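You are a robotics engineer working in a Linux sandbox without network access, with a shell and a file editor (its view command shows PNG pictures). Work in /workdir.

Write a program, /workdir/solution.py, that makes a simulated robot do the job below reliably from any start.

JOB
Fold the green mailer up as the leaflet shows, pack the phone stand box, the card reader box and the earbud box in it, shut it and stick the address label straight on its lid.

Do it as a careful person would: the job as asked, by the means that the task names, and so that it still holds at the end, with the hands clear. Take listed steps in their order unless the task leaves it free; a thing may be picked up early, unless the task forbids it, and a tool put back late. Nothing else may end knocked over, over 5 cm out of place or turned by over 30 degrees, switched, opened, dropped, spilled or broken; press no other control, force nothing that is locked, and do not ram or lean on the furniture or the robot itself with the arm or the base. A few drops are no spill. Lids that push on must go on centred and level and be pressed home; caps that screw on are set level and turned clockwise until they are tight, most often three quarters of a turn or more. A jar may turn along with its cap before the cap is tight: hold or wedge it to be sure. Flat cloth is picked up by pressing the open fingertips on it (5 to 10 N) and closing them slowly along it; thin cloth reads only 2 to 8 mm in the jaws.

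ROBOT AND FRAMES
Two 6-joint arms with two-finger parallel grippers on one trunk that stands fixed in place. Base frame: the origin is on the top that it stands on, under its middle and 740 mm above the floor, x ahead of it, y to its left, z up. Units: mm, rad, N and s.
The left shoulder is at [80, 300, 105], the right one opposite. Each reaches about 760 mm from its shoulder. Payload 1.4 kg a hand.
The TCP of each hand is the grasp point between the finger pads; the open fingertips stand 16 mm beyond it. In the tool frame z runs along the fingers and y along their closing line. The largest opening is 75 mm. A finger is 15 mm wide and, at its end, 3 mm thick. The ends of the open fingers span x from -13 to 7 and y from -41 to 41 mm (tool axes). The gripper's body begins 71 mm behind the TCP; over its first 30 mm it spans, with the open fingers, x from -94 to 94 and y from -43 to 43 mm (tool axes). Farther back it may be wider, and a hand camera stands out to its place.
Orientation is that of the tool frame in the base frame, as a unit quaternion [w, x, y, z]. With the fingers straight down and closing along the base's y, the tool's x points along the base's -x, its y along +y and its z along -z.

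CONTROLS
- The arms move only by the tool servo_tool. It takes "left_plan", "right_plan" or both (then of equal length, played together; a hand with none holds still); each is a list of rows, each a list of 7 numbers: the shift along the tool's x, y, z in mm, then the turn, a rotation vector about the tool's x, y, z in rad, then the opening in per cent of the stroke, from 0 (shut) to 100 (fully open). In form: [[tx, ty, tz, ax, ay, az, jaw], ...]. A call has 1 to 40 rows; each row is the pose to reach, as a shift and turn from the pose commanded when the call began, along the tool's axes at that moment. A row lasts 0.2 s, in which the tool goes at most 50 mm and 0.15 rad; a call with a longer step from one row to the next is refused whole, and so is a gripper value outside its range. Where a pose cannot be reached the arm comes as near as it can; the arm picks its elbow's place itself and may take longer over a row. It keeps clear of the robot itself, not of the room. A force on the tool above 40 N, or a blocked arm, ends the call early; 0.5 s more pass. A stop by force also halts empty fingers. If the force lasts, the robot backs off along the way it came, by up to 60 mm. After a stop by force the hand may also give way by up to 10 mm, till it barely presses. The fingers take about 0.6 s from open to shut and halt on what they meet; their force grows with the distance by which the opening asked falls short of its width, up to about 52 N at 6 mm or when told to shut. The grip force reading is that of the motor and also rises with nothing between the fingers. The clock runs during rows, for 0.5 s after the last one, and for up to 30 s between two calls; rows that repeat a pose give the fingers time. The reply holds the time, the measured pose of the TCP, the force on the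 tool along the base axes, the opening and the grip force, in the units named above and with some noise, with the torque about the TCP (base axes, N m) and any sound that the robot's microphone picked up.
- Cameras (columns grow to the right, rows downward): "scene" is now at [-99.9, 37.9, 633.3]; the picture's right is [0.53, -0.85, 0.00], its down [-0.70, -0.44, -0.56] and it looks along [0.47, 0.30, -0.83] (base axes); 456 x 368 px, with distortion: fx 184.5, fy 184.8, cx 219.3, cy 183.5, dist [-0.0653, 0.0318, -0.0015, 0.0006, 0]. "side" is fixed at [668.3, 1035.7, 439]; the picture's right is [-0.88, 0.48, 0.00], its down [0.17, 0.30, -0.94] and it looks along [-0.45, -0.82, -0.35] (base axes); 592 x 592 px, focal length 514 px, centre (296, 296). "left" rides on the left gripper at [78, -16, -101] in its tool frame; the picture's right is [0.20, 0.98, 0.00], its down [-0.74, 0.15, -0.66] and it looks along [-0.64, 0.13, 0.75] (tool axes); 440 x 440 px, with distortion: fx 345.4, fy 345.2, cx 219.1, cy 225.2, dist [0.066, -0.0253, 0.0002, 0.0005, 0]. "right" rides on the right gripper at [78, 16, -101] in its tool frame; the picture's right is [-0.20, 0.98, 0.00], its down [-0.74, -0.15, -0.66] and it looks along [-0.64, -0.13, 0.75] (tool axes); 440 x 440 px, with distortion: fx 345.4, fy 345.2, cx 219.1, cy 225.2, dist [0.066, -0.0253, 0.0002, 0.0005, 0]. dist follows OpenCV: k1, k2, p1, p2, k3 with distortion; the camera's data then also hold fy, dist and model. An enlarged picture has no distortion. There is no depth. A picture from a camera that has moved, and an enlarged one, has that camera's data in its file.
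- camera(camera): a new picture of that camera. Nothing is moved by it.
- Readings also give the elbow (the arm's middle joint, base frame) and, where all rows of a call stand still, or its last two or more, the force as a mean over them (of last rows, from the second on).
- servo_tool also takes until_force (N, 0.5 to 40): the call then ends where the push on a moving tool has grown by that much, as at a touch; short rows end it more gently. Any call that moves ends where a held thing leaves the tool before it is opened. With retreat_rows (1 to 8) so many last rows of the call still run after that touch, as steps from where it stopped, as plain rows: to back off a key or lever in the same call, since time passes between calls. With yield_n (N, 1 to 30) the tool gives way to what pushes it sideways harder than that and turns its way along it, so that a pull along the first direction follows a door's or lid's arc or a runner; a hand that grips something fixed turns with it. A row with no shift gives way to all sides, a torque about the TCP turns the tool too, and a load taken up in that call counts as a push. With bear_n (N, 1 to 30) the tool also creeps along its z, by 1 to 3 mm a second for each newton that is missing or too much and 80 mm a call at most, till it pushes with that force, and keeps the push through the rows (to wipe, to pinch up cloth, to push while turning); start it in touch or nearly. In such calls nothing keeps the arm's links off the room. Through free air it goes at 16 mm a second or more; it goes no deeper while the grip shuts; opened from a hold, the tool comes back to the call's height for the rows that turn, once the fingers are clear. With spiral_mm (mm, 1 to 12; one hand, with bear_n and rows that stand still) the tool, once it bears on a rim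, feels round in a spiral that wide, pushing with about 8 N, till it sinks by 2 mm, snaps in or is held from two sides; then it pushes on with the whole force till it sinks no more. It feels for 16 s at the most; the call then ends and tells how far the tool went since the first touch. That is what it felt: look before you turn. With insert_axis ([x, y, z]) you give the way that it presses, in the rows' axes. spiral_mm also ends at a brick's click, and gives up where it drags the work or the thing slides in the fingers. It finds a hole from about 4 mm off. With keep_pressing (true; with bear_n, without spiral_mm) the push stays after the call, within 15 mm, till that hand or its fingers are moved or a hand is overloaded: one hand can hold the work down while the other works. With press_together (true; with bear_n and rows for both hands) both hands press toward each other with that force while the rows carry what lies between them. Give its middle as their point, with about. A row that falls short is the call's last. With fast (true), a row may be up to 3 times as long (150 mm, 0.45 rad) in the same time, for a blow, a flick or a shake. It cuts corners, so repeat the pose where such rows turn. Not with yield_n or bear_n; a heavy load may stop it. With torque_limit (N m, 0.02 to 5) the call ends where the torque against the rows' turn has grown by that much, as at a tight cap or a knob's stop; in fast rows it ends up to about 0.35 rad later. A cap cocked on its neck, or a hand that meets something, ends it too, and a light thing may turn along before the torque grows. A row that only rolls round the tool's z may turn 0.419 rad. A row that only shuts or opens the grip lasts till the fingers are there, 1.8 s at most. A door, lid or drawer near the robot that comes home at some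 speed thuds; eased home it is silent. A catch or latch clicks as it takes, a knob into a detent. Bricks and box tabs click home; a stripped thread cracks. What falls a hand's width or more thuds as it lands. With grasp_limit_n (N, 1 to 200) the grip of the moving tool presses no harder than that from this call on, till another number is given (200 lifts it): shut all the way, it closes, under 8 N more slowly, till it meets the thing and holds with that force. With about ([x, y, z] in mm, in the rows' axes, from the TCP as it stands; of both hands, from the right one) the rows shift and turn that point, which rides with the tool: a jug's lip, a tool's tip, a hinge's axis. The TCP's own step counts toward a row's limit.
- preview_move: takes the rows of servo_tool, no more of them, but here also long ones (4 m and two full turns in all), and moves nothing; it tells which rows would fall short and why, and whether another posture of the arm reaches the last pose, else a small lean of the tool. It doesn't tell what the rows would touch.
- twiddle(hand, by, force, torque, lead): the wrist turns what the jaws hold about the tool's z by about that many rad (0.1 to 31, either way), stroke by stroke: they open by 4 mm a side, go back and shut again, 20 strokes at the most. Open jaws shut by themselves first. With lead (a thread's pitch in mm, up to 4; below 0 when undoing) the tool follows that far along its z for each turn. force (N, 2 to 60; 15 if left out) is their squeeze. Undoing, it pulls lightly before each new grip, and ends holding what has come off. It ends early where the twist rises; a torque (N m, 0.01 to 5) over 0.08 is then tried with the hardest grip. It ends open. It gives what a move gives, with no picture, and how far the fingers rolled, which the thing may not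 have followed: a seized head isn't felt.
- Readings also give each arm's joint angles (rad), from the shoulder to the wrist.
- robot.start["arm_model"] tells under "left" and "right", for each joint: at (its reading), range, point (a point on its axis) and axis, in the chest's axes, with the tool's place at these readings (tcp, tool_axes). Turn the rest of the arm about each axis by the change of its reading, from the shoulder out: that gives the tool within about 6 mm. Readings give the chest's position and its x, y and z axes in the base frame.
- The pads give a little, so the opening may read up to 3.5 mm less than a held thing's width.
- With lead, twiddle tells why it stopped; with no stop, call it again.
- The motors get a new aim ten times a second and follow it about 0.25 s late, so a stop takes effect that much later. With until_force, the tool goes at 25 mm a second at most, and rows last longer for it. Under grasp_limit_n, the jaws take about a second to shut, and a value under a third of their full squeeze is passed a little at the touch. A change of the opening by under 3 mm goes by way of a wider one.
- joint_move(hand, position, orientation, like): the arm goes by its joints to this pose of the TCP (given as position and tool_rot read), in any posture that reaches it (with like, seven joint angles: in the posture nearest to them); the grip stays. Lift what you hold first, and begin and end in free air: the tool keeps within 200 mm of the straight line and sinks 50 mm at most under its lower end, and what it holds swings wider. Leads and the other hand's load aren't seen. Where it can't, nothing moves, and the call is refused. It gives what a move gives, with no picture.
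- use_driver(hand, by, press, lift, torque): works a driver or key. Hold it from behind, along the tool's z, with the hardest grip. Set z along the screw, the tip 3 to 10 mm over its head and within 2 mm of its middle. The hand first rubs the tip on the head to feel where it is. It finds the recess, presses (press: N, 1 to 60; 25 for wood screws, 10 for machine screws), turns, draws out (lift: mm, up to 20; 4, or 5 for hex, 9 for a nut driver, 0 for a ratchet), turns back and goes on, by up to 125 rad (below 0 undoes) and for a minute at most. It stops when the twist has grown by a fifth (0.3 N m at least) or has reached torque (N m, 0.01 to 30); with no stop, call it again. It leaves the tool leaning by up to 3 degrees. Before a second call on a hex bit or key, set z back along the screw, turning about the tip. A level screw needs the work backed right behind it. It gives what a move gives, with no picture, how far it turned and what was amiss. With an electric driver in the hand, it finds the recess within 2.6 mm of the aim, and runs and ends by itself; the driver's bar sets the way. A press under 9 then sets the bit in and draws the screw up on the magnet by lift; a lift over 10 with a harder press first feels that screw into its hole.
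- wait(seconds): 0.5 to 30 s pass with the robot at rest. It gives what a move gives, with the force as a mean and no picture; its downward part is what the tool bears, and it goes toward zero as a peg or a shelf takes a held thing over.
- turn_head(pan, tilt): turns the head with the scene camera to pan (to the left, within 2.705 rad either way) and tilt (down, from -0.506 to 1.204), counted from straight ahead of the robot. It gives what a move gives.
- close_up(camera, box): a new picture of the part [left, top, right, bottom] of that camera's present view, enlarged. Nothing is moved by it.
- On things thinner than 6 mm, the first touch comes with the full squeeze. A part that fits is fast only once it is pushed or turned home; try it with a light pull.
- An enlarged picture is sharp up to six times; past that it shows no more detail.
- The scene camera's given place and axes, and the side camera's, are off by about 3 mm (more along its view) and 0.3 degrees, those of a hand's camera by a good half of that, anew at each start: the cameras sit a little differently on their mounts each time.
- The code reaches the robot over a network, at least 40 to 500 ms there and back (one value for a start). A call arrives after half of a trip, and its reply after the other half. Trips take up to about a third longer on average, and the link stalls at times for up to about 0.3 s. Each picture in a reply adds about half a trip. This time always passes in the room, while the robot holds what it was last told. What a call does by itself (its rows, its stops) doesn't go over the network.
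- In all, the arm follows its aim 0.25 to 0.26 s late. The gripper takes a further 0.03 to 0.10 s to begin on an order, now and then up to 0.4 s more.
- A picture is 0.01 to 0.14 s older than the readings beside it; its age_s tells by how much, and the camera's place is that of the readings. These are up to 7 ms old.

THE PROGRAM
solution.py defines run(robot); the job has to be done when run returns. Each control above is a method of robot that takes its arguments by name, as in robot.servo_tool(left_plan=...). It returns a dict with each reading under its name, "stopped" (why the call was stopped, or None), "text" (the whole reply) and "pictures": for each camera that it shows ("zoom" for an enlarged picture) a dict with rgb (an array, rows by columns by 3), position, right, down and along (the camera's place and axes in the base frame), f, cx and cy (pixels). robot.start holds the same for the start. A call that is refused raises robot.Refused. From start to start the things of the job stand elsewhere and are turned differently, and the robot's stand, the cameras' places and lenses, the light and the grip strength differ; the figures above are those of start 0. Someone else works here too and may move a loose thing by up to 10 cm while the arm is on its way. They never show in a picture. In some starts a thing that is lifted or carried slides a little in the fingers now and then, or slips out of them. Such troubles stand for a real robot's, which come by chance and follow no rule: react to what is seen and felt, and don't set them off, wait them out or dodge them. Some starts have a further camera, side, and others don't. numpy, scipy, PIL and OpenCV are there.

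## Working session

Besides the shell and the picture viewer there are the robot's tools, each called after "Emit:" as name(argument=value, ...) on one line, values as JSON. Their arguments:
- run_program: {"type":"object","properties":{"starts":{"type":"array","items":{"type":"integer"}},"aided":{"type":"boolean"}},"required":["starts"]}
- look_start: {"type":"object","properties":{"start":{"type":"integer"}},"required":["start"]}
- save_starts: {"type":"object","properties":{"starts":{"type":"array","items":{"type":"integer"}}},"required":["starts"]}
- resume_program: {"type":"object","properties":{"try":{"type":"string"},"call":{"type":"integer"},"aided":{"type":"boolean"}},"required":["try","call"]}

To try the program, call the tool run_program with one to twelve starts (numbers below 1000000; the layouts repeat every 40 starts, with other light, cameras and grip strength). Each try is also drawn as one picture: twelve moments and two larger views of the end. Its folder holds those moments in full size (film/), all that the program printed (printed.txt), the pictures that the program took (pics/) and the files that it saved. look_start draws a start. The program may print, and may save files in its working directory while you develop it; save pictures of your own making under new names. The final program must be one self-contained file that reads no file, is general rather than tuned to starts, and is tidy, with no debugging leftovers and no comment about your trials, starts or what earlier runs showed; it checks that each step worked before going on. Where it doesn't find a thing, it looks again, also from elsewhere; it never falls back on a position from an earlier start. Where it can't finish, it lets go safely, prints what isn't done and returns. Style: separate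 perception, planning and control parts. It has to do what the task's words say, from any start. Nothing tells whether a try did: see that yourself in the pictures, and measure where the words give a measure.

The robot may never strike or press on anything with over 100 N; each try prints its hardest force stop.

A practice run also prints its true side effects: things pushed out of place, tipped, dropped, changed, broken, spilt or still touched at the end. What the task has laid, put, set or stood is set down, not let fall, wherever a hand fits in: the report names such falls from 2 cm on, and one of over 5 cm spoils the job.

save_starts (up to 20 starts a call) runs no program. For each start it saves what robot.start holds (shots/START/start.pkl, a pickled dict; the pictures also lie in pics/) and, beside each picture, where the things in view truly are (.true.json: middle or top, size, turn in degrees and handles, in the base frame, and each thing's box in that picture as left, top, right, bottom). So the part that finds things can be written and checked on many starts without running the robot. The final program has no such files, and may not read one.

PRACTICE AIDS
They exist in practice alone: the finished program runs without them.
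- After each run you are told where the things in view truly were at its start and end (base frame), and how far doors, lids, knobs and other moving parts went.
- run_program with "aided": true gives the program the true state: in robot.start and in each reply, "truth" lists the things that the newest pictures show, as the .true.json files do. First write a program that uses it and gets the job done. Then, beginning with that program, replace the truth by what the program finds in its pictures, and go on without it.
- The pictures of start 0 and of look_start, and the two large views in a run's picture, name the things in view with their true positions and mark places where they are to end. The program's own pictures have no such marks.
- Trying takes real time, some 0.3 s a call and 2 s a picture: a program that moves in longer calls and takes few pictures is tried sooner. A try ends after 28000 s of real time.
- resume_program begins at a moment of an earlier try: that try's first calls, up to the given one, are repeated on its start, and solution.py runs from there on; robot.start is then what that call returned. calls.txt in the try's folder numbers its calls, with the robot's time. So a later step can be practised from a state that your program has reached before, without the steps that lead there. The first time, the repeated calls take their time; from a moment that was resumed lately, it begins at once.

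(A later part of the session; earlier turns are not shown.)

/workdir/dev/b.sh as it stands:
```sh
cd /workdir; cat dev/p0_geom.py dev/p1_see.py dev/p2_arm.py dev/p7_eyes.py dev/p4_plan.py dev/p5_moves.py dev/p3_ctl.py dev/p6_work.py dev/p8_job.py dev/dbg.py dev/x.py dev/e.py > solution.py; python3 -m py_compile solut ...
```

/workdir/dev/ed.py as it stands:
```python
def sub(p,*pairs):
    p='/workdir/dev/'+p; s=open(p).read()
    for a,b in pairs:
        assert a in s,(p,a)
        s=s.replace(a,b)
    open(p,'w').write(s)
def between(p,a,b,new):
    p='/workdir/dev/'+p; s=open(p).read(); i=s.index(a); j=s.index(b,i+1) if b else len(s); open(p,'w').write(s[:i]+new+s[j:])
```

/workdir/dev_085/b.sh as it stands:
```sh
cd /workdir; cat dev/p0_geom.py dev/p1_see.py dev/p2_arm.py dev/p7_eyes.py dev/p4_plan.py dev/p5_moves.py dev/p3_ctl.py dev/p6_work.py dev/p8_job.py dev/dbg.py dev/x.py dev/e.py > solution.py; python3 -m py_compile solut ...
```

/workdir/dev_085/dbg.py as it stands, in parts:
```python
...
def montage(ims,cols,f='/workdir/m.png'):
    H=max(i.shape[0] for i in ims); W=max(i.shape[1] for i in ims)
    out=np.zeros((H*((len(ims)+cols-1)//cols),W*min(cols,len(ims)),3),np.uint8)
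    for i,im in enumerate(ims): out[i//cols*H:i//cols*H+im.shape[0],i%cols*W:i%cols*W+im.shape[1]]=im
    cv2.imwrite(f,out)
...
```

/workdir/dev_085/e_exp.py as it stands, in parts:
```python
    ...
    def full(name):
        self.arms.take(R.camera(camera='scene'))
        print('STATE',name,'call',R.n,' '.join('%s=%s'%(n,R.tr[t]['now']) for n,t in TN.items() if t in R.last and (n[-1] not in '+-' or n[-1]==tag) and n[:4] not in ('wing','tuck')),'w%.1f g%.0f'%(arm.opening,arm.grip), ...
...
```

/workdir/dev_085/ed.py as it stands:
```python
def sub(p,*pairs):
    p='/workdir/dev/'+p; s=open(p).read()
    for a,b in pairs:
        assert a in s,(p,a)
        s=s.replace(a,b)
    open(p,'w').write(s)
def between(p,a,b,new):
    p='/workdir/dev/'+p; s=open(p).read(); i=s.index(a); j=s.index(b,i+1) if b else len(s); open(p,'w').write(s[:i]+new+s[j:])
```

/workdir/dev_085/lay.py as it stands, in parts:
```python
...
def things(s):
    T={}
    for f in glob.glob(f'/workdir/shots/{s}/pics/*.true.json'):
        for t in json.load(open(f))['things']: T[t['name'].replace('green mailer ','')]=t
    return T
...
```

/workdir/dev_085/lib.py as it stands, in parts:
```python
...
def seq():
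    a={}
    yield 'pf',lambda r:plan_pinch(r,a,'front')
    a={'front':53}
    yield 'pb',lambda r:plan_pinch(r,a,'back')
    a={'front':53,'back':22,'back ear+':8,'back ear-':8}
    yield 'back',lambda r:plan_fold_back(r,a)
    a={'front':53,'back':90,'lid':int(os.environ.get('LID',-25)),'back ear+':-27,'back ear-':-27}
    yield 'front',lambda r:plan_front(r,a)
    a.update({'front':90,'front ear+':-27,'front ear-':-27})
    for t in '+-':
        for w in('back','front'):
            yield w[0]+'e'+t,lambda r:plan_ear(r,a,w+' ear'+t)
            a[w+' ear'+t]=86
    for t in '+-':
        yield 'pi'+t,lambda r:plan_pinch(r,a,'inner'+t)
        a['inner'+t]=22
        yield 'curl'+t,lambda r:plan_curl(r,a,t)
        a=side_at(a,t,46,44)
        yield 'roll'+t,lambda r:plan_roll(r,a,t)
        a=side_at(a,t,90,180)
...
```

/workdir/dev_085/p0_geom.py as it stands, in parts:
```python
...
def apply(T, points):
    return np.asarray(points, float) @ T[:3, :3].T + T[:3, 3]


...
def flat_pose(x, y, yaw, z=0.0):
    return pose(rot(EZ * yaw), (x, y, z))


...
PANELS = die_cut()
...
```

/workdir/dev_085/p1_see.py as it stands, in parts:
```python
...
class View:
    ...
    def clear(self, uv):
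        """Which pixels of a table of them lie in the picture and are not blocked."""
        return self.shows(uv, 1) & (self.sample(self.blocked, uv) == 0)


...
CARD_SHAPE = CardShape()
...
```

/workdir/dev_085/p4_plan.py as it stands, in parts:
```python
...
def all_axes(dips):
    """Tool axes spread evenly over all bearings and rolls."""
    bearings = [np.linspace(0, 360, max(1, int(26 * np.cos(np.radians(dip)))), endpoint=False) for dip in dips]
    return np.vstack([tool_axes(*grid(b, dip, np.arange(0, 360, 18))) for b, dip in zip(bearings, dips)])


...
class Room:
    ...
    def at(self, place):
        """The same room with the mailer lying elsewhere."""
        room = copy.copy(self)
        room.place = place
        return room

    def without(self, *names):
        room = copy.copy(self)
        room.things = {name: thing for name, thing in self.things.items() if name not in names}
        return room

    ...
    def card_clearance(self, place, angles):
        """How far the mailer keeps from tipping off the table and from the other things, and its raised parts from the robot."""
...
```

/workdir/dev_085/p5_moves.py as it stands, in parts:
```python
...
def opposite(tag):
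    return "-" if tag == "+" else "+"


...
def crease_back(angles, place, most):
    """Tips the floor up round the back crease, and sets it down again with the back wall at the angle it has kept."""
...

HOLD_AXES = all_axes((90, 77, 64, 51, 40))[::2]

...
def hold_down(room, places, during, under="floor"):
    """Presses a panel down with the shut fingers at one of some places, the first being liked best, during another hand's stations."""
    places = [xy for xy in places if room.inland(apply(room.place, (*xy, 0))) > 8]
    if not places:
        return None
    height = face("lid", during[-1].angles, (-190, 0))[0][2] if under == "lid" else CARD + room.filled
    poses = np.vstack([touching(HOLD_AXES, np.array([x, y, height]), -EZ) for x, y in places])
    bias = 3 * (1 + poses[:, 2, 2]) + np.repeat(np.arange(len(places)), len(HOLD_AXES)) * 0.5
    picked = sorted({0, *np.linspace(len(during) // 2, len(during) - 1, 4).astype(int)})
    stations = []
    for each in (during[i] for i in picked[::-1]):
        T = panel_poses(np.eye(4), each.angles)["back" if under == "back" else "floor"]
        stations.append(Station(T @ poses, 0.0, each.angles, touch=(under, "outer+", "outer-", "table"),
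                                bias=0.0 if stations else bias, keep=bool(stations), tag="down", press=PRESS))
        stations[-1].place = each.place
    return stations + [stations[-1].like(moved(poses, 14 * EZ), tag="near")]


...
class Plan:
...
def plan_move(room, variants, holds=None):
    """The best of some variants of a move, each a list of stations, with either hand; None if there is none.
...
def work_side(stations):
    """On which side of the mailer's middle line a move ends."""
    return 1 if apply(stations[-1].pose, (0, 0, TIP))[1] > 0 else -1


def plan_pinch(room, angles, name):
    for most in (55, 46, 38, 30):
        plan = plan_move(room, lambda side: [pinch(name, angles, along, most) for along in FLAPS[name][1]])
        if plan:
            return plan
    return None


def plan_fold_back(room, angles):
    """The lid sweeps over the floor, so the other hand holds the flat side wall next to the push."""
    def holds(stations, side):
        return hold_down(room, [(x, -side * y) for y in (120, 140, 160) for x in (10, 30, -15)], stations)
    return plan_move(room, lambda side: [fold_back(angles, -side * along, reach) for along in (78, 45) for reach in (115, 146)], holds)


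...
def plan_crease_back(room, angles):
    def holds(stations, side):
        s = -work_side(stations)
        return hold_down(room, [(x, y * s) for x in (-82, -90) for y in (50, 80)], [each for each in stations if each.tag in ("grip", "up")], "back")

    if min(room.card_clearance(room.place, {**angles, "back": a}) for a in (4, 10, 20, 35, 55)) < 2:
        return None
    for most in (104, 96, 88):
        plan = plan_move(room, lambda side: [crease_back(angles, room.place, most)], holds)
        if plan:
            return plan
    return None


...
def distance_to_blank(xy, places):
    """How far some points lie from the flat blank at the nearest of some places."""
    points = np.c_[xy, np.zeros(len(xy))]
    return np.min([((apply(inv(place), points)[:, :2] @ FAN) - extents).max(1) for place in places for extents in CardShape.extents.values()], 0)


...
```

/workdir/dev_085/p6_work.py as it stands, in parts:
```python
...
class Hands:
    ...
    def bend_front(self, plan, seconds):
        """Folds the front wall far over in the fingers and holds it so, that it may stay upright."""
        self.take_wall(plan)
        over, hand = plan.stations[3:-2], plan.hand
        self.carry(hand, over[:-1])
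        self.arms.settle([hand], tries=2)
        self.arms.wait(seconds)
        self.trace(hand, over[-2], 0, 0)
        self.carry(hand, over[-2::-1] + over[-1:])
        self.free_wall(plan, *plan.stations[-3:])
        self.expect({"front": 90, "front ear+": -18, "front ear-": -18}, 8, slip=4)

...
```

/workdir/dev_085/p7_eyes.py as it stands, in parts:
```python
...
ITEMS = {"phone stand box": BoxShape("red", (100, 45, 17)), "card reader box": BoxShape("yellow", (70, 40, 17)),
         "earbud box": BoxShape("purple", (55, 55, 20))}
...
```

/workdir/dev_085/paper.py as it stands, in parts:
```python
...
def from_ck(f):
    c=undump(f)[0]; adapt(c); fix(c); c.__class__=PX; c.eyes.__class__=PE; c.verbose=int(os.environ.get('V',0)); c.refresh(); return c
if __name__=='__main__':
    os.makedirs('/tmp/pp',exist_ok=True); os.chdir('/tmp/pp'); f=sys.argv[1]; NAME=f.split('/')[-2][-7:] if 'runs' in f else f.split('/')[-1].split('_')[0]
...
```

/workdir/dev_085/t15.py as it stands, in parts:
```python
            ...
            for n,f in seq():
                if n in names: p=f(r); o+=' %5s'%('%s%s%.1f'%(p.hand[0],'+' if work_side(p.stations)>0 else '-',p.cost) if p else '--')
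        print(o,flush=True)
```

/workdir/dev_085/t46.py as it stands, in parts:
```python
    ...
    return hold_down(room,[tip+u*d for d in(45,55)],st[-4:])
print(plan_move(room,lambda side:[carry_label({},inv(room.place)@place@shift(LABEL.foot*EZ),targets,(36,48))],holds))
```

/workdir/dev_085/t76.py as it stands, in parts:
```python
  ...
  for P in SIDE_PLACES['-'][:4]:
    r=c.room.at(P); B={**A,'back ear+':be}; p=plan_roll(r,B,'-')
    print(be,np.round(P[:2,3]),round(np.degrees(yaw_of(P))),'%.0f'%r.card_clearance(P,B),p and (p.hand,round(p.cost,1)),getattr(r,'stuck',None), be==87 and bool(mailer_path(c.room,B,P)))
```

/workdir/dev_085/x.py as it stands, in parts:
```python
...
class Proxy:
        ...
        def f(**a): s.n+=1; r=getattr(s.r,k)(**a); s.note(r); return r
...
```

View /workdir/m.png

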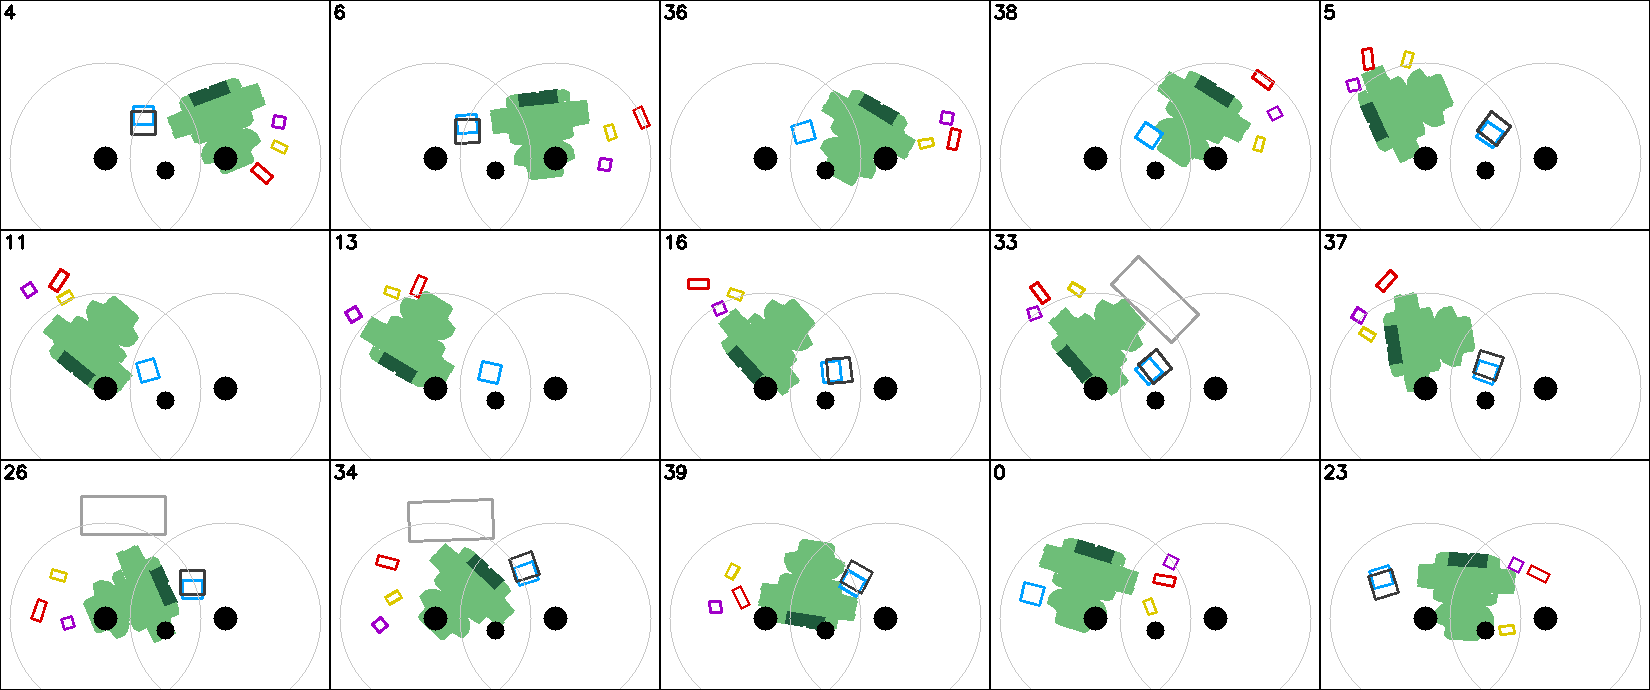

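```bash
cd /workdir/dev; cat > t81.py <<'E'
from paper import *
from multiprocessing import Pool
Z={n:0 for n in CARD_SHAPE.creases}
a1={**Z,'front':55}; a2={**a1,'inner+':22,'inner-':22}; a3={**a2,'front':90,'front ear+':-22,'front ear-':-22}; a4={**a3,'back':43}
a5={**a3,'front':88,'back':82,'back ear+':-20,'back ear-':-20}; a6={**a5,'back':73,'front':86,**{n:87 for n in Z if 'ear' in n}}
def lock(a,t): return {**a,'outer'+t:90,'top'+t:81,'inner'+t:99,'front ear'+t:90,'back ear'+t:90,'back':85}
a7=lock(lock(a6,'+'),'-'); a8={**a7,'wing+':97,'wing-':97}
ST={'pi+':(a1,plan_pinch,'inner+'),'pi-':(a1,plan_pinch,'inner-'),'bend':(a2,plan_bend_front),'crease':(a3,plan_crease_back),'back':(a4,plan_fold_back),
 **{n.replace('ront ear','e').replace('ack ear','e'):(a5,plan_ear,n) for n in Z if 'ear' in n},
 'cu+':(a6,plan_curl,'+'),'cu-':(a6,plan_curl,'-'),
 **{'r1'+t:({**a6,'outer'+t:54,'top'+t:3},plan_roll,t) for t in '+-'},**{'r2'+t:({**lock(a6,opposite(t)),'outer'+t:54,'top'+t:3},plan_roll,t) for t in '+-'},
 'w+':(a7,plan_wing,'wing+'),'w-':(a7,plan_wing,'wing-'),'tb':(a8,plan_bend_tuck),'fin':({**a8,'tuck':53},plan_finish)}
def room(s):
    c=from_ck(glob.glob('/workdir/runs/059_start%d/ck_survey*'%s)[0]); return c.room.without(*ITEMS)
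G=[(x,y,a) for x in range(150,480,40) for y in range(-320,321,40) for a in range(-180,180,20)]
def scan(a):
    s,k,cap=a; R=room(s); A,f,*args=ST[k]; R.filled=54*(k in('tb','fin')); t=time.time(); out=[]; n=0
    F=R.things['feeder'].middle[:2]
    g=[p for p in G if 200<min(np.hypot(p[0]-60,p[1]-y) for y in (300,-300)) and max(np.hypot(p[0]-60,p[1]-y) for y in (300,-300))<700 and np.hypot(p[0]-F[0],p[1]-F[1])>130]
    rng=np.random.default_rng(0); g.sort(key=lambda p:abs(p[1])*.3+rng.random()*200)
    for i,p in enumerate(g):
        P=flat_pose(p[0],p[1],np.radians(p[2]))
        if R.card_clearance(P,A)<4: continue
        n+=1; pl=f(R.at(P),A,*args)
        if pl: out.append('%s%s%.1f'%(p,pl.hand[0],pl.cost))
        if len(out)>=3 or time.time()-t>cap: break
    return '%d %-6s %d/%d/%d %.0fs '%(s,k,n,i,len(g),time.time()-t)+' '.join(out).replace(', ',',')
if __name__=='__main__':
    for o in Pool(2).imap(scan,[(s,k,int(sys.argv[3])) for s in eval(sys.argv[1]) for k in (sys.argv[2].split() or ST)]): print(o,flush=True)
E
time OMP_NUM_THREADS=1 python3 t81.py "[37,13]" "" 12
```

```text
37 pi+    3/367/1710 3s (270,200,-80)l0.5 (310,280,-60)l0.5 (310,240,-60)l0.6
37 pi-    7/575/1710 6s (270,200,-80)r1.0 (270,280,-160)l0.7 (430,280,-60)l1.1
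37 bend   4/334/1710 4s (270,200,-80)l0.2 (310,200,-60)l0.3 (310,280,-60)l0.2
37 crease 18/865/1710 12s 
37 back   13/810/1710 13s 
37 fe+    10/511/1710 8s (350,320,160)r1.4 (270,280,-160)r1.8 (270,280,-20)l2.5
37 be+    4/325/1710 4s (390,160,-40)l2.5 (390,200,-40)l2.5 (310,200,-60)l2.1
37 fe-    4/325/1710 4s (390,240,120)l2.4 (390,160,-40)r2.2 (310,200,-60)r3.0
37 be-    10/511/1710 7s (390,240,-40)r1.5 (270,280,-160)l2.1 (270,280,-20)r1.6
37 cu+    3/276/1710 4s (390,240,120)r1.1 (390,160,-40)l0.9 (390,200,-40)l1.3
37 cu-    7/430/1710 6s (310,200,-60)r1.5 (310,240,-60)r1.8 (350,320,160)l1.3
37 r1+    63/898/1710 12s 
37 r1-    61/861/1710 12s 
37 r2+    113/758/1710 12s (270,280,-120)r2.2
37 r2-    4/152/1710 2s (350,120,140)l1.7 (350,80,160)l1.7 (270,200,160)l2.2
37 w+     3/99/1710 3s (350,120,140)r1.3 (310,-160,-40)l1.9 (350,80,160)r1.5
37 w-     10/212/1710 6s (310,200,40)r1.4 (350,200,0)r0.8 (270,-200,-140)l1.7
37 tb     4/120/1710 2s (350,120,140)r0.6 (350,80,160)r0.8 (390,-160,-120)l0.7
37 fin    7/166/1710 14s (350,120,140)r0.3
13 pi+    3/552/1710 4s (310,280,-60)l0.4 (270,280,-160)l1.0 (350,320,-60)l0.8
13 pi-    5/612/1710 4s (270,280,-160)l0.7 (430,280,-60)l1.4 (270,320,0)l1.1
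13 bend   6/511/1710 4s (310,280,-60)l0.2 (310,240,-60)l0.2 (270,280,-20)l0.6
13 crease 15/878/1710 12s 
13 back   19/1034/1710 12s 
13 fe+    8/511/1710 8s (350,320,160)r1.5 (270,280,-160)r1.8 (270,280,-20)l2.5
13 be+    8/511/1710 5s (390,200,-40)l2.6 (390,240,-40)l2.4 (270,280,-20)l1.4
13 fe-    6/467/1710 4s (310,280,-60)r2.1 (350,320,160)l1.5 (390,240,-40)r2.4
13 be-    13/586/1710 9s (270,280,-160)l1.9 (350,0,-180)l2.3 (350,280,-40)r1.6
13 cu+    8/468/1710 6s (390,200,-40)l1.3 (350,320,160)r0.9 (270,280,-160)r1.0
13 cu-    6/430/1710 6s (310,280,-60)r2.7 (310,240,-60)r1.9 (350,320,160)l1.3
13 r1+    66/919/1710 12s 
13 r1-    59/865/1710 12s 
13 r2+    98/634/1710 12s (270,280,-120)r1.9
13 r2-    7/152/1710 2s (350,40,-180)l2.3 (350,80,160)l1.7 (270,200,160)l2.0
13 w+     5/98/1710 3s (270,-120,140)r3.4 (350,120,-20)l1.1 (310,-160,-40)l1.8
13 w-     11/184/1710 8s (350,40,-180)l1.4 (350,120,-20)r0.9 (310,200,40)r1.4
13 tb     7/100/1710 2s (350,120,-20)r0.8 (350,80,160)r0.6 (390,-120,-140)l0.6
13 fin    6/99/1710 13s (270,-120,140)r0.3
real	2m23.177s
user	4m29.412s
sys	0m2.672s
```

```bash
cd /workdir/dev; cat > t82.py <<'E'
from t81 import *
import lib2
G0=sys.modules['lib2'].__dict__
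def scan2(a):
    s,k,cap=a; R=room(s); A,f,*args=ST[k]; t=time.time(); out=[]; n=0; rng=np.random.default_rng(1)
    pm=f.__globals__['plan_move']; got={}
    def spy(room,variants,holds=None):
        p=pm(room,variants,None)
        if not p: return None
        got['w']=p.hand[0]; return pm(room,variants,holds)
    f.__globals__['plan_move']=spy; F=R.things['feeder'].middle[:2]; only=[]
    while time.time()-t<cap and len(out)<5:
        p=(int(rng.uniform(130,480)),int(rng.uniform(-350,400)),int(rng.uniform(-180,180))); d=[np.hypot(p[0]-60,p[1]-y) for y in (300,-300)]
        P=flat_pose(p[0],p[1],np.radians(p[2]))
        if min(d)<150 or max(d)>760 or distance_to_blank(F[None],[P])[0]<(55 if k=='crease' else -999) or np.hypot(p[0]-F[0],p[1]-F[1])<130 or R.card_clearance(P,A)<2: continue
        n+=1; got.clear(); pl=f(R.at(P),A,*args)
        if pl: out.append('%s%s%.1f'%(p,pl.hand[0],pl.cost))
        elif got: only.append('%s%s'%(p,got['w']))
    f.__globals__['plan_move']=pm
    return ('%d %-6s %d %.0fs '%(s,k,n,time.time()-t)+' '.join(out)+' | worker only %d: '%len(only)+' '.join(only[:9])).replace(', ',',')
if __name__=='__main__':
    for o in Pool(2).imap(scan2,[(s,k,int(sys.argv[3])) for s in eval(sys.argv[1]) for k in sys.argv[2].split()]): print(o,flush=True)
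E
time OMP_NUM_THREADS=1 python3 t82.py "[37]" "crease back r1+ r1-" 35
cat > t83.py <<'E'
from t81 import *
ims=[]
for s in eval(sys.argv[1]):
    c=from_ck(glob.glob('/workdir/runs/059_start%d/ck_survey*'%s)[0]); R=c.room; K=0.22; im=np.full((330,400,3),255,np.uint8)
    px=lambda P:np.round(np.c_[200-np.asarray(P)[:,1]*K,220-np.asarray(P)[:,0]*K]).astype(np.int32)
    cv2.fillPoly(im,[px(R.table[:,0])],(215,230,240))
    for n,p in PANELS.items(): cv2.fillPoly(im,[px(apply(R.place,np.c_[p.outline,np.zeros(len(p.outline))]))],(60,90,30) if n=='front' else (120,190,110))
    for n,t in {**R.things,**R.fixtures}.items():
        if 'wall' not in n: cv2.polylines(im,[cv2.convexHull(px(t.corners))],True,(200,0,0) if n=='label' else (0,0,0),1)
    for b,r in(((0,0),48),((60,300),60),((60,-300),60)): cv2.circle(im,tuple(map(int,px([b])[0])),int(r*K),(0,0,0),-1)
    for b in((60,300),(60,-300)): cv2.circle(im,tuple(map(int,px([b])[0])),int(600*K),(200,200,200),1)
    cv2.putText(im,str(s),(3,18),0,.6,(0,0,0),2); ims.append(im)
montage(ims,4)
E
python3 t83.py "[5,13,37,26,39,4,6,38]"
```

```text
37 crease 90 35s  | worker only 15: (356,360,-54)l (371,274,-51)l (230,360,166)r (244,358,167)r (379,304,-82)l (394,341,-30)l (429,296,-46)l (324,226,-76)l (417,266,-41)l
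37 back   69 35s  | worker only 0: 
37 r1+    254 35s (309,243,179)r1.8 (327,204,159)r1.7 (319,269,177)r1.5 | worker only 57: (425,354,-171)l (412,240,149)l (323,344,-179)l (440,329,145)l (431,341,156)l (409,318,172)l (351,264,155)l (287,343,-154)l (395,179,138)l
37 r1-    180 24s (309,243,179)l1.6 (327,204,159)l1.4 (343,189,150)l1.9 (279,238,164)l1.6 (285,230,163)l1.5 | worker only 29: (317,-11,164)l (412,240,149)l (230,360,166)l (323,344,-179)l (244,358,167)l (351,264,155)l (362,344,-163)l (395,179,138)l (419,350,165)l
real	1m11.065s
user	2m7.336s
sys	0m0.936s
```

View /workdir/m.png

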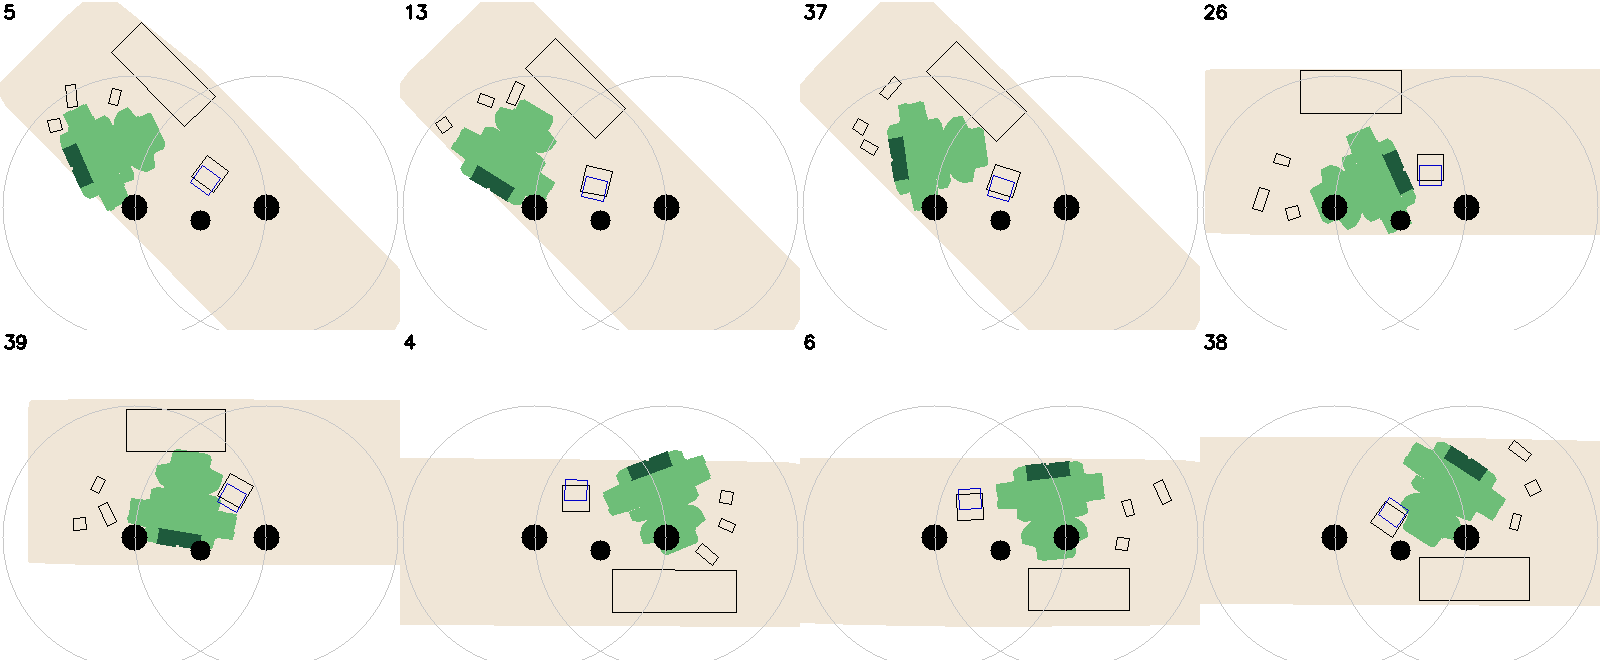

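```bash
cd /workdir/dev; sed -i 's/len(out)<5/len(out)<4/; s/only\[:9\]/only[:4]/' t82.py; time OMP_NUM_THREADS=1 python3 t82.py "[4,38,26,39]" "crease back r1- r2+" 20
```

```text
4 crease 34 18s (371,-216,-37)r1.2 (374,-253,-44)r1.2 (377,-118,4)l3.0 (220,-260,-167)l3.2 | worker only 7: (300,-190,-132)l (264,-335,-150)l (356,360,-54)l (356,-140,76)r
4 back   17 20s (371,-216,-37)l1.3 (374,-253,-44)l1.2 (347,-162,-36)l1.4 | worker only 1: (377,-118,4)l
4 r1-    68 11s (337,-154,122)l1.5 (329,-231,162)l1.6 (282,-215,-166)l1.6 (325,-272,168)l1.5 | worker only 11: (226,-229,169)l (279,-258,167)l (344,-162,-143)r (230,360,166)l
4 r2+    26 5s (300,-190,-132)r0.8 (195,-55,-96)r1.3 (329,-231,162)r2.4 (344,-162,-143)r0.8 | worker only 2: (310,-263,44)l (337,-154,122)l
38 crease 30 21s (443,-32,32)l0.9 (419,314,57)l1.1 | worker only 9: (431,307,-10)l (381,276,-78)l (467,-237,-6)r (426,-256,84)r
38 back   21 23s (467,-237,-6)r1.1 (374,-253,-44)l1.7 (467,-48,-73)l1.1 | worker only 2: (419,314,57)l (433,124,111)r
38 r1-    35 5s (401,109,150)l1.4 (337,-154,122)l1.7 (424,-57,170)l1.3 (329,-231,162)l2.2 | worker only 4: (226,-229,169)l (381,276,-78)r (395,97,150)l (467,-48,-73)r
38 r2+    41 7s (371,25,-152)r1.7 (300,-190,-132)r0.8 (399,44,-126)r0.8 (381,-142,-131)r0.8 | worker only 6: (309,362,-128)l (310,-263,44)l (337,-154,122)l (405,-206,108)l
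26 crease 82 20s  | worker only 4: (249,57,-109)l (348,170,7)l (241,70,-101)l (374,-338,84)r
26 back   33 21s (348,170,7)r2.4 (439,-284,-87)l1.4 | worker only 0: 
26 r1-    36 6s (357,104,-167)l1.4 (436,-35,-150)l1.4 (351,112,-168)l1.4 (309,243,179)l1.4 | worker only 6: (371,25,-152)l (348,23,-166)l (230,360,166)l (323,344,-179)l
26 r2+    53 10s (308,33,91)l2.4 (280,163,-123)r1.7 (436,-35,-150)r1.7 (391,-80,-148)r1.1 | worker only 9: (420,-302,117)r (479,-153,125)r (256,220,-170)r (357,104,-167)r
39 crease 108 21s  | worker only 6: (356,360,-54)l (394,341,-30)l (391,353,-52)l (409,355,-60)l
39 back   32 20s  | worker only 0: 
39 r1-    60 10s (258,71,146)l2.0 (309,243,179)l1.5 (327,204,159)l1.4 (348,90,176)l1.4 | worker only 8: (230,360,166)l (323,344,-179)l (244,358,167)l (241,203,-47)r
39 r2+    160 20s (308,33,91)l2.3 (289,100,-144)r2.0 (235,213,-121)r2.1 | worker only 29: (256,220,-170)r (357,104,-167)r (351,112,-168)r (323,344,-179)l
real	2m10.353s
user	3m53.578s
sys	0m2.514s
```

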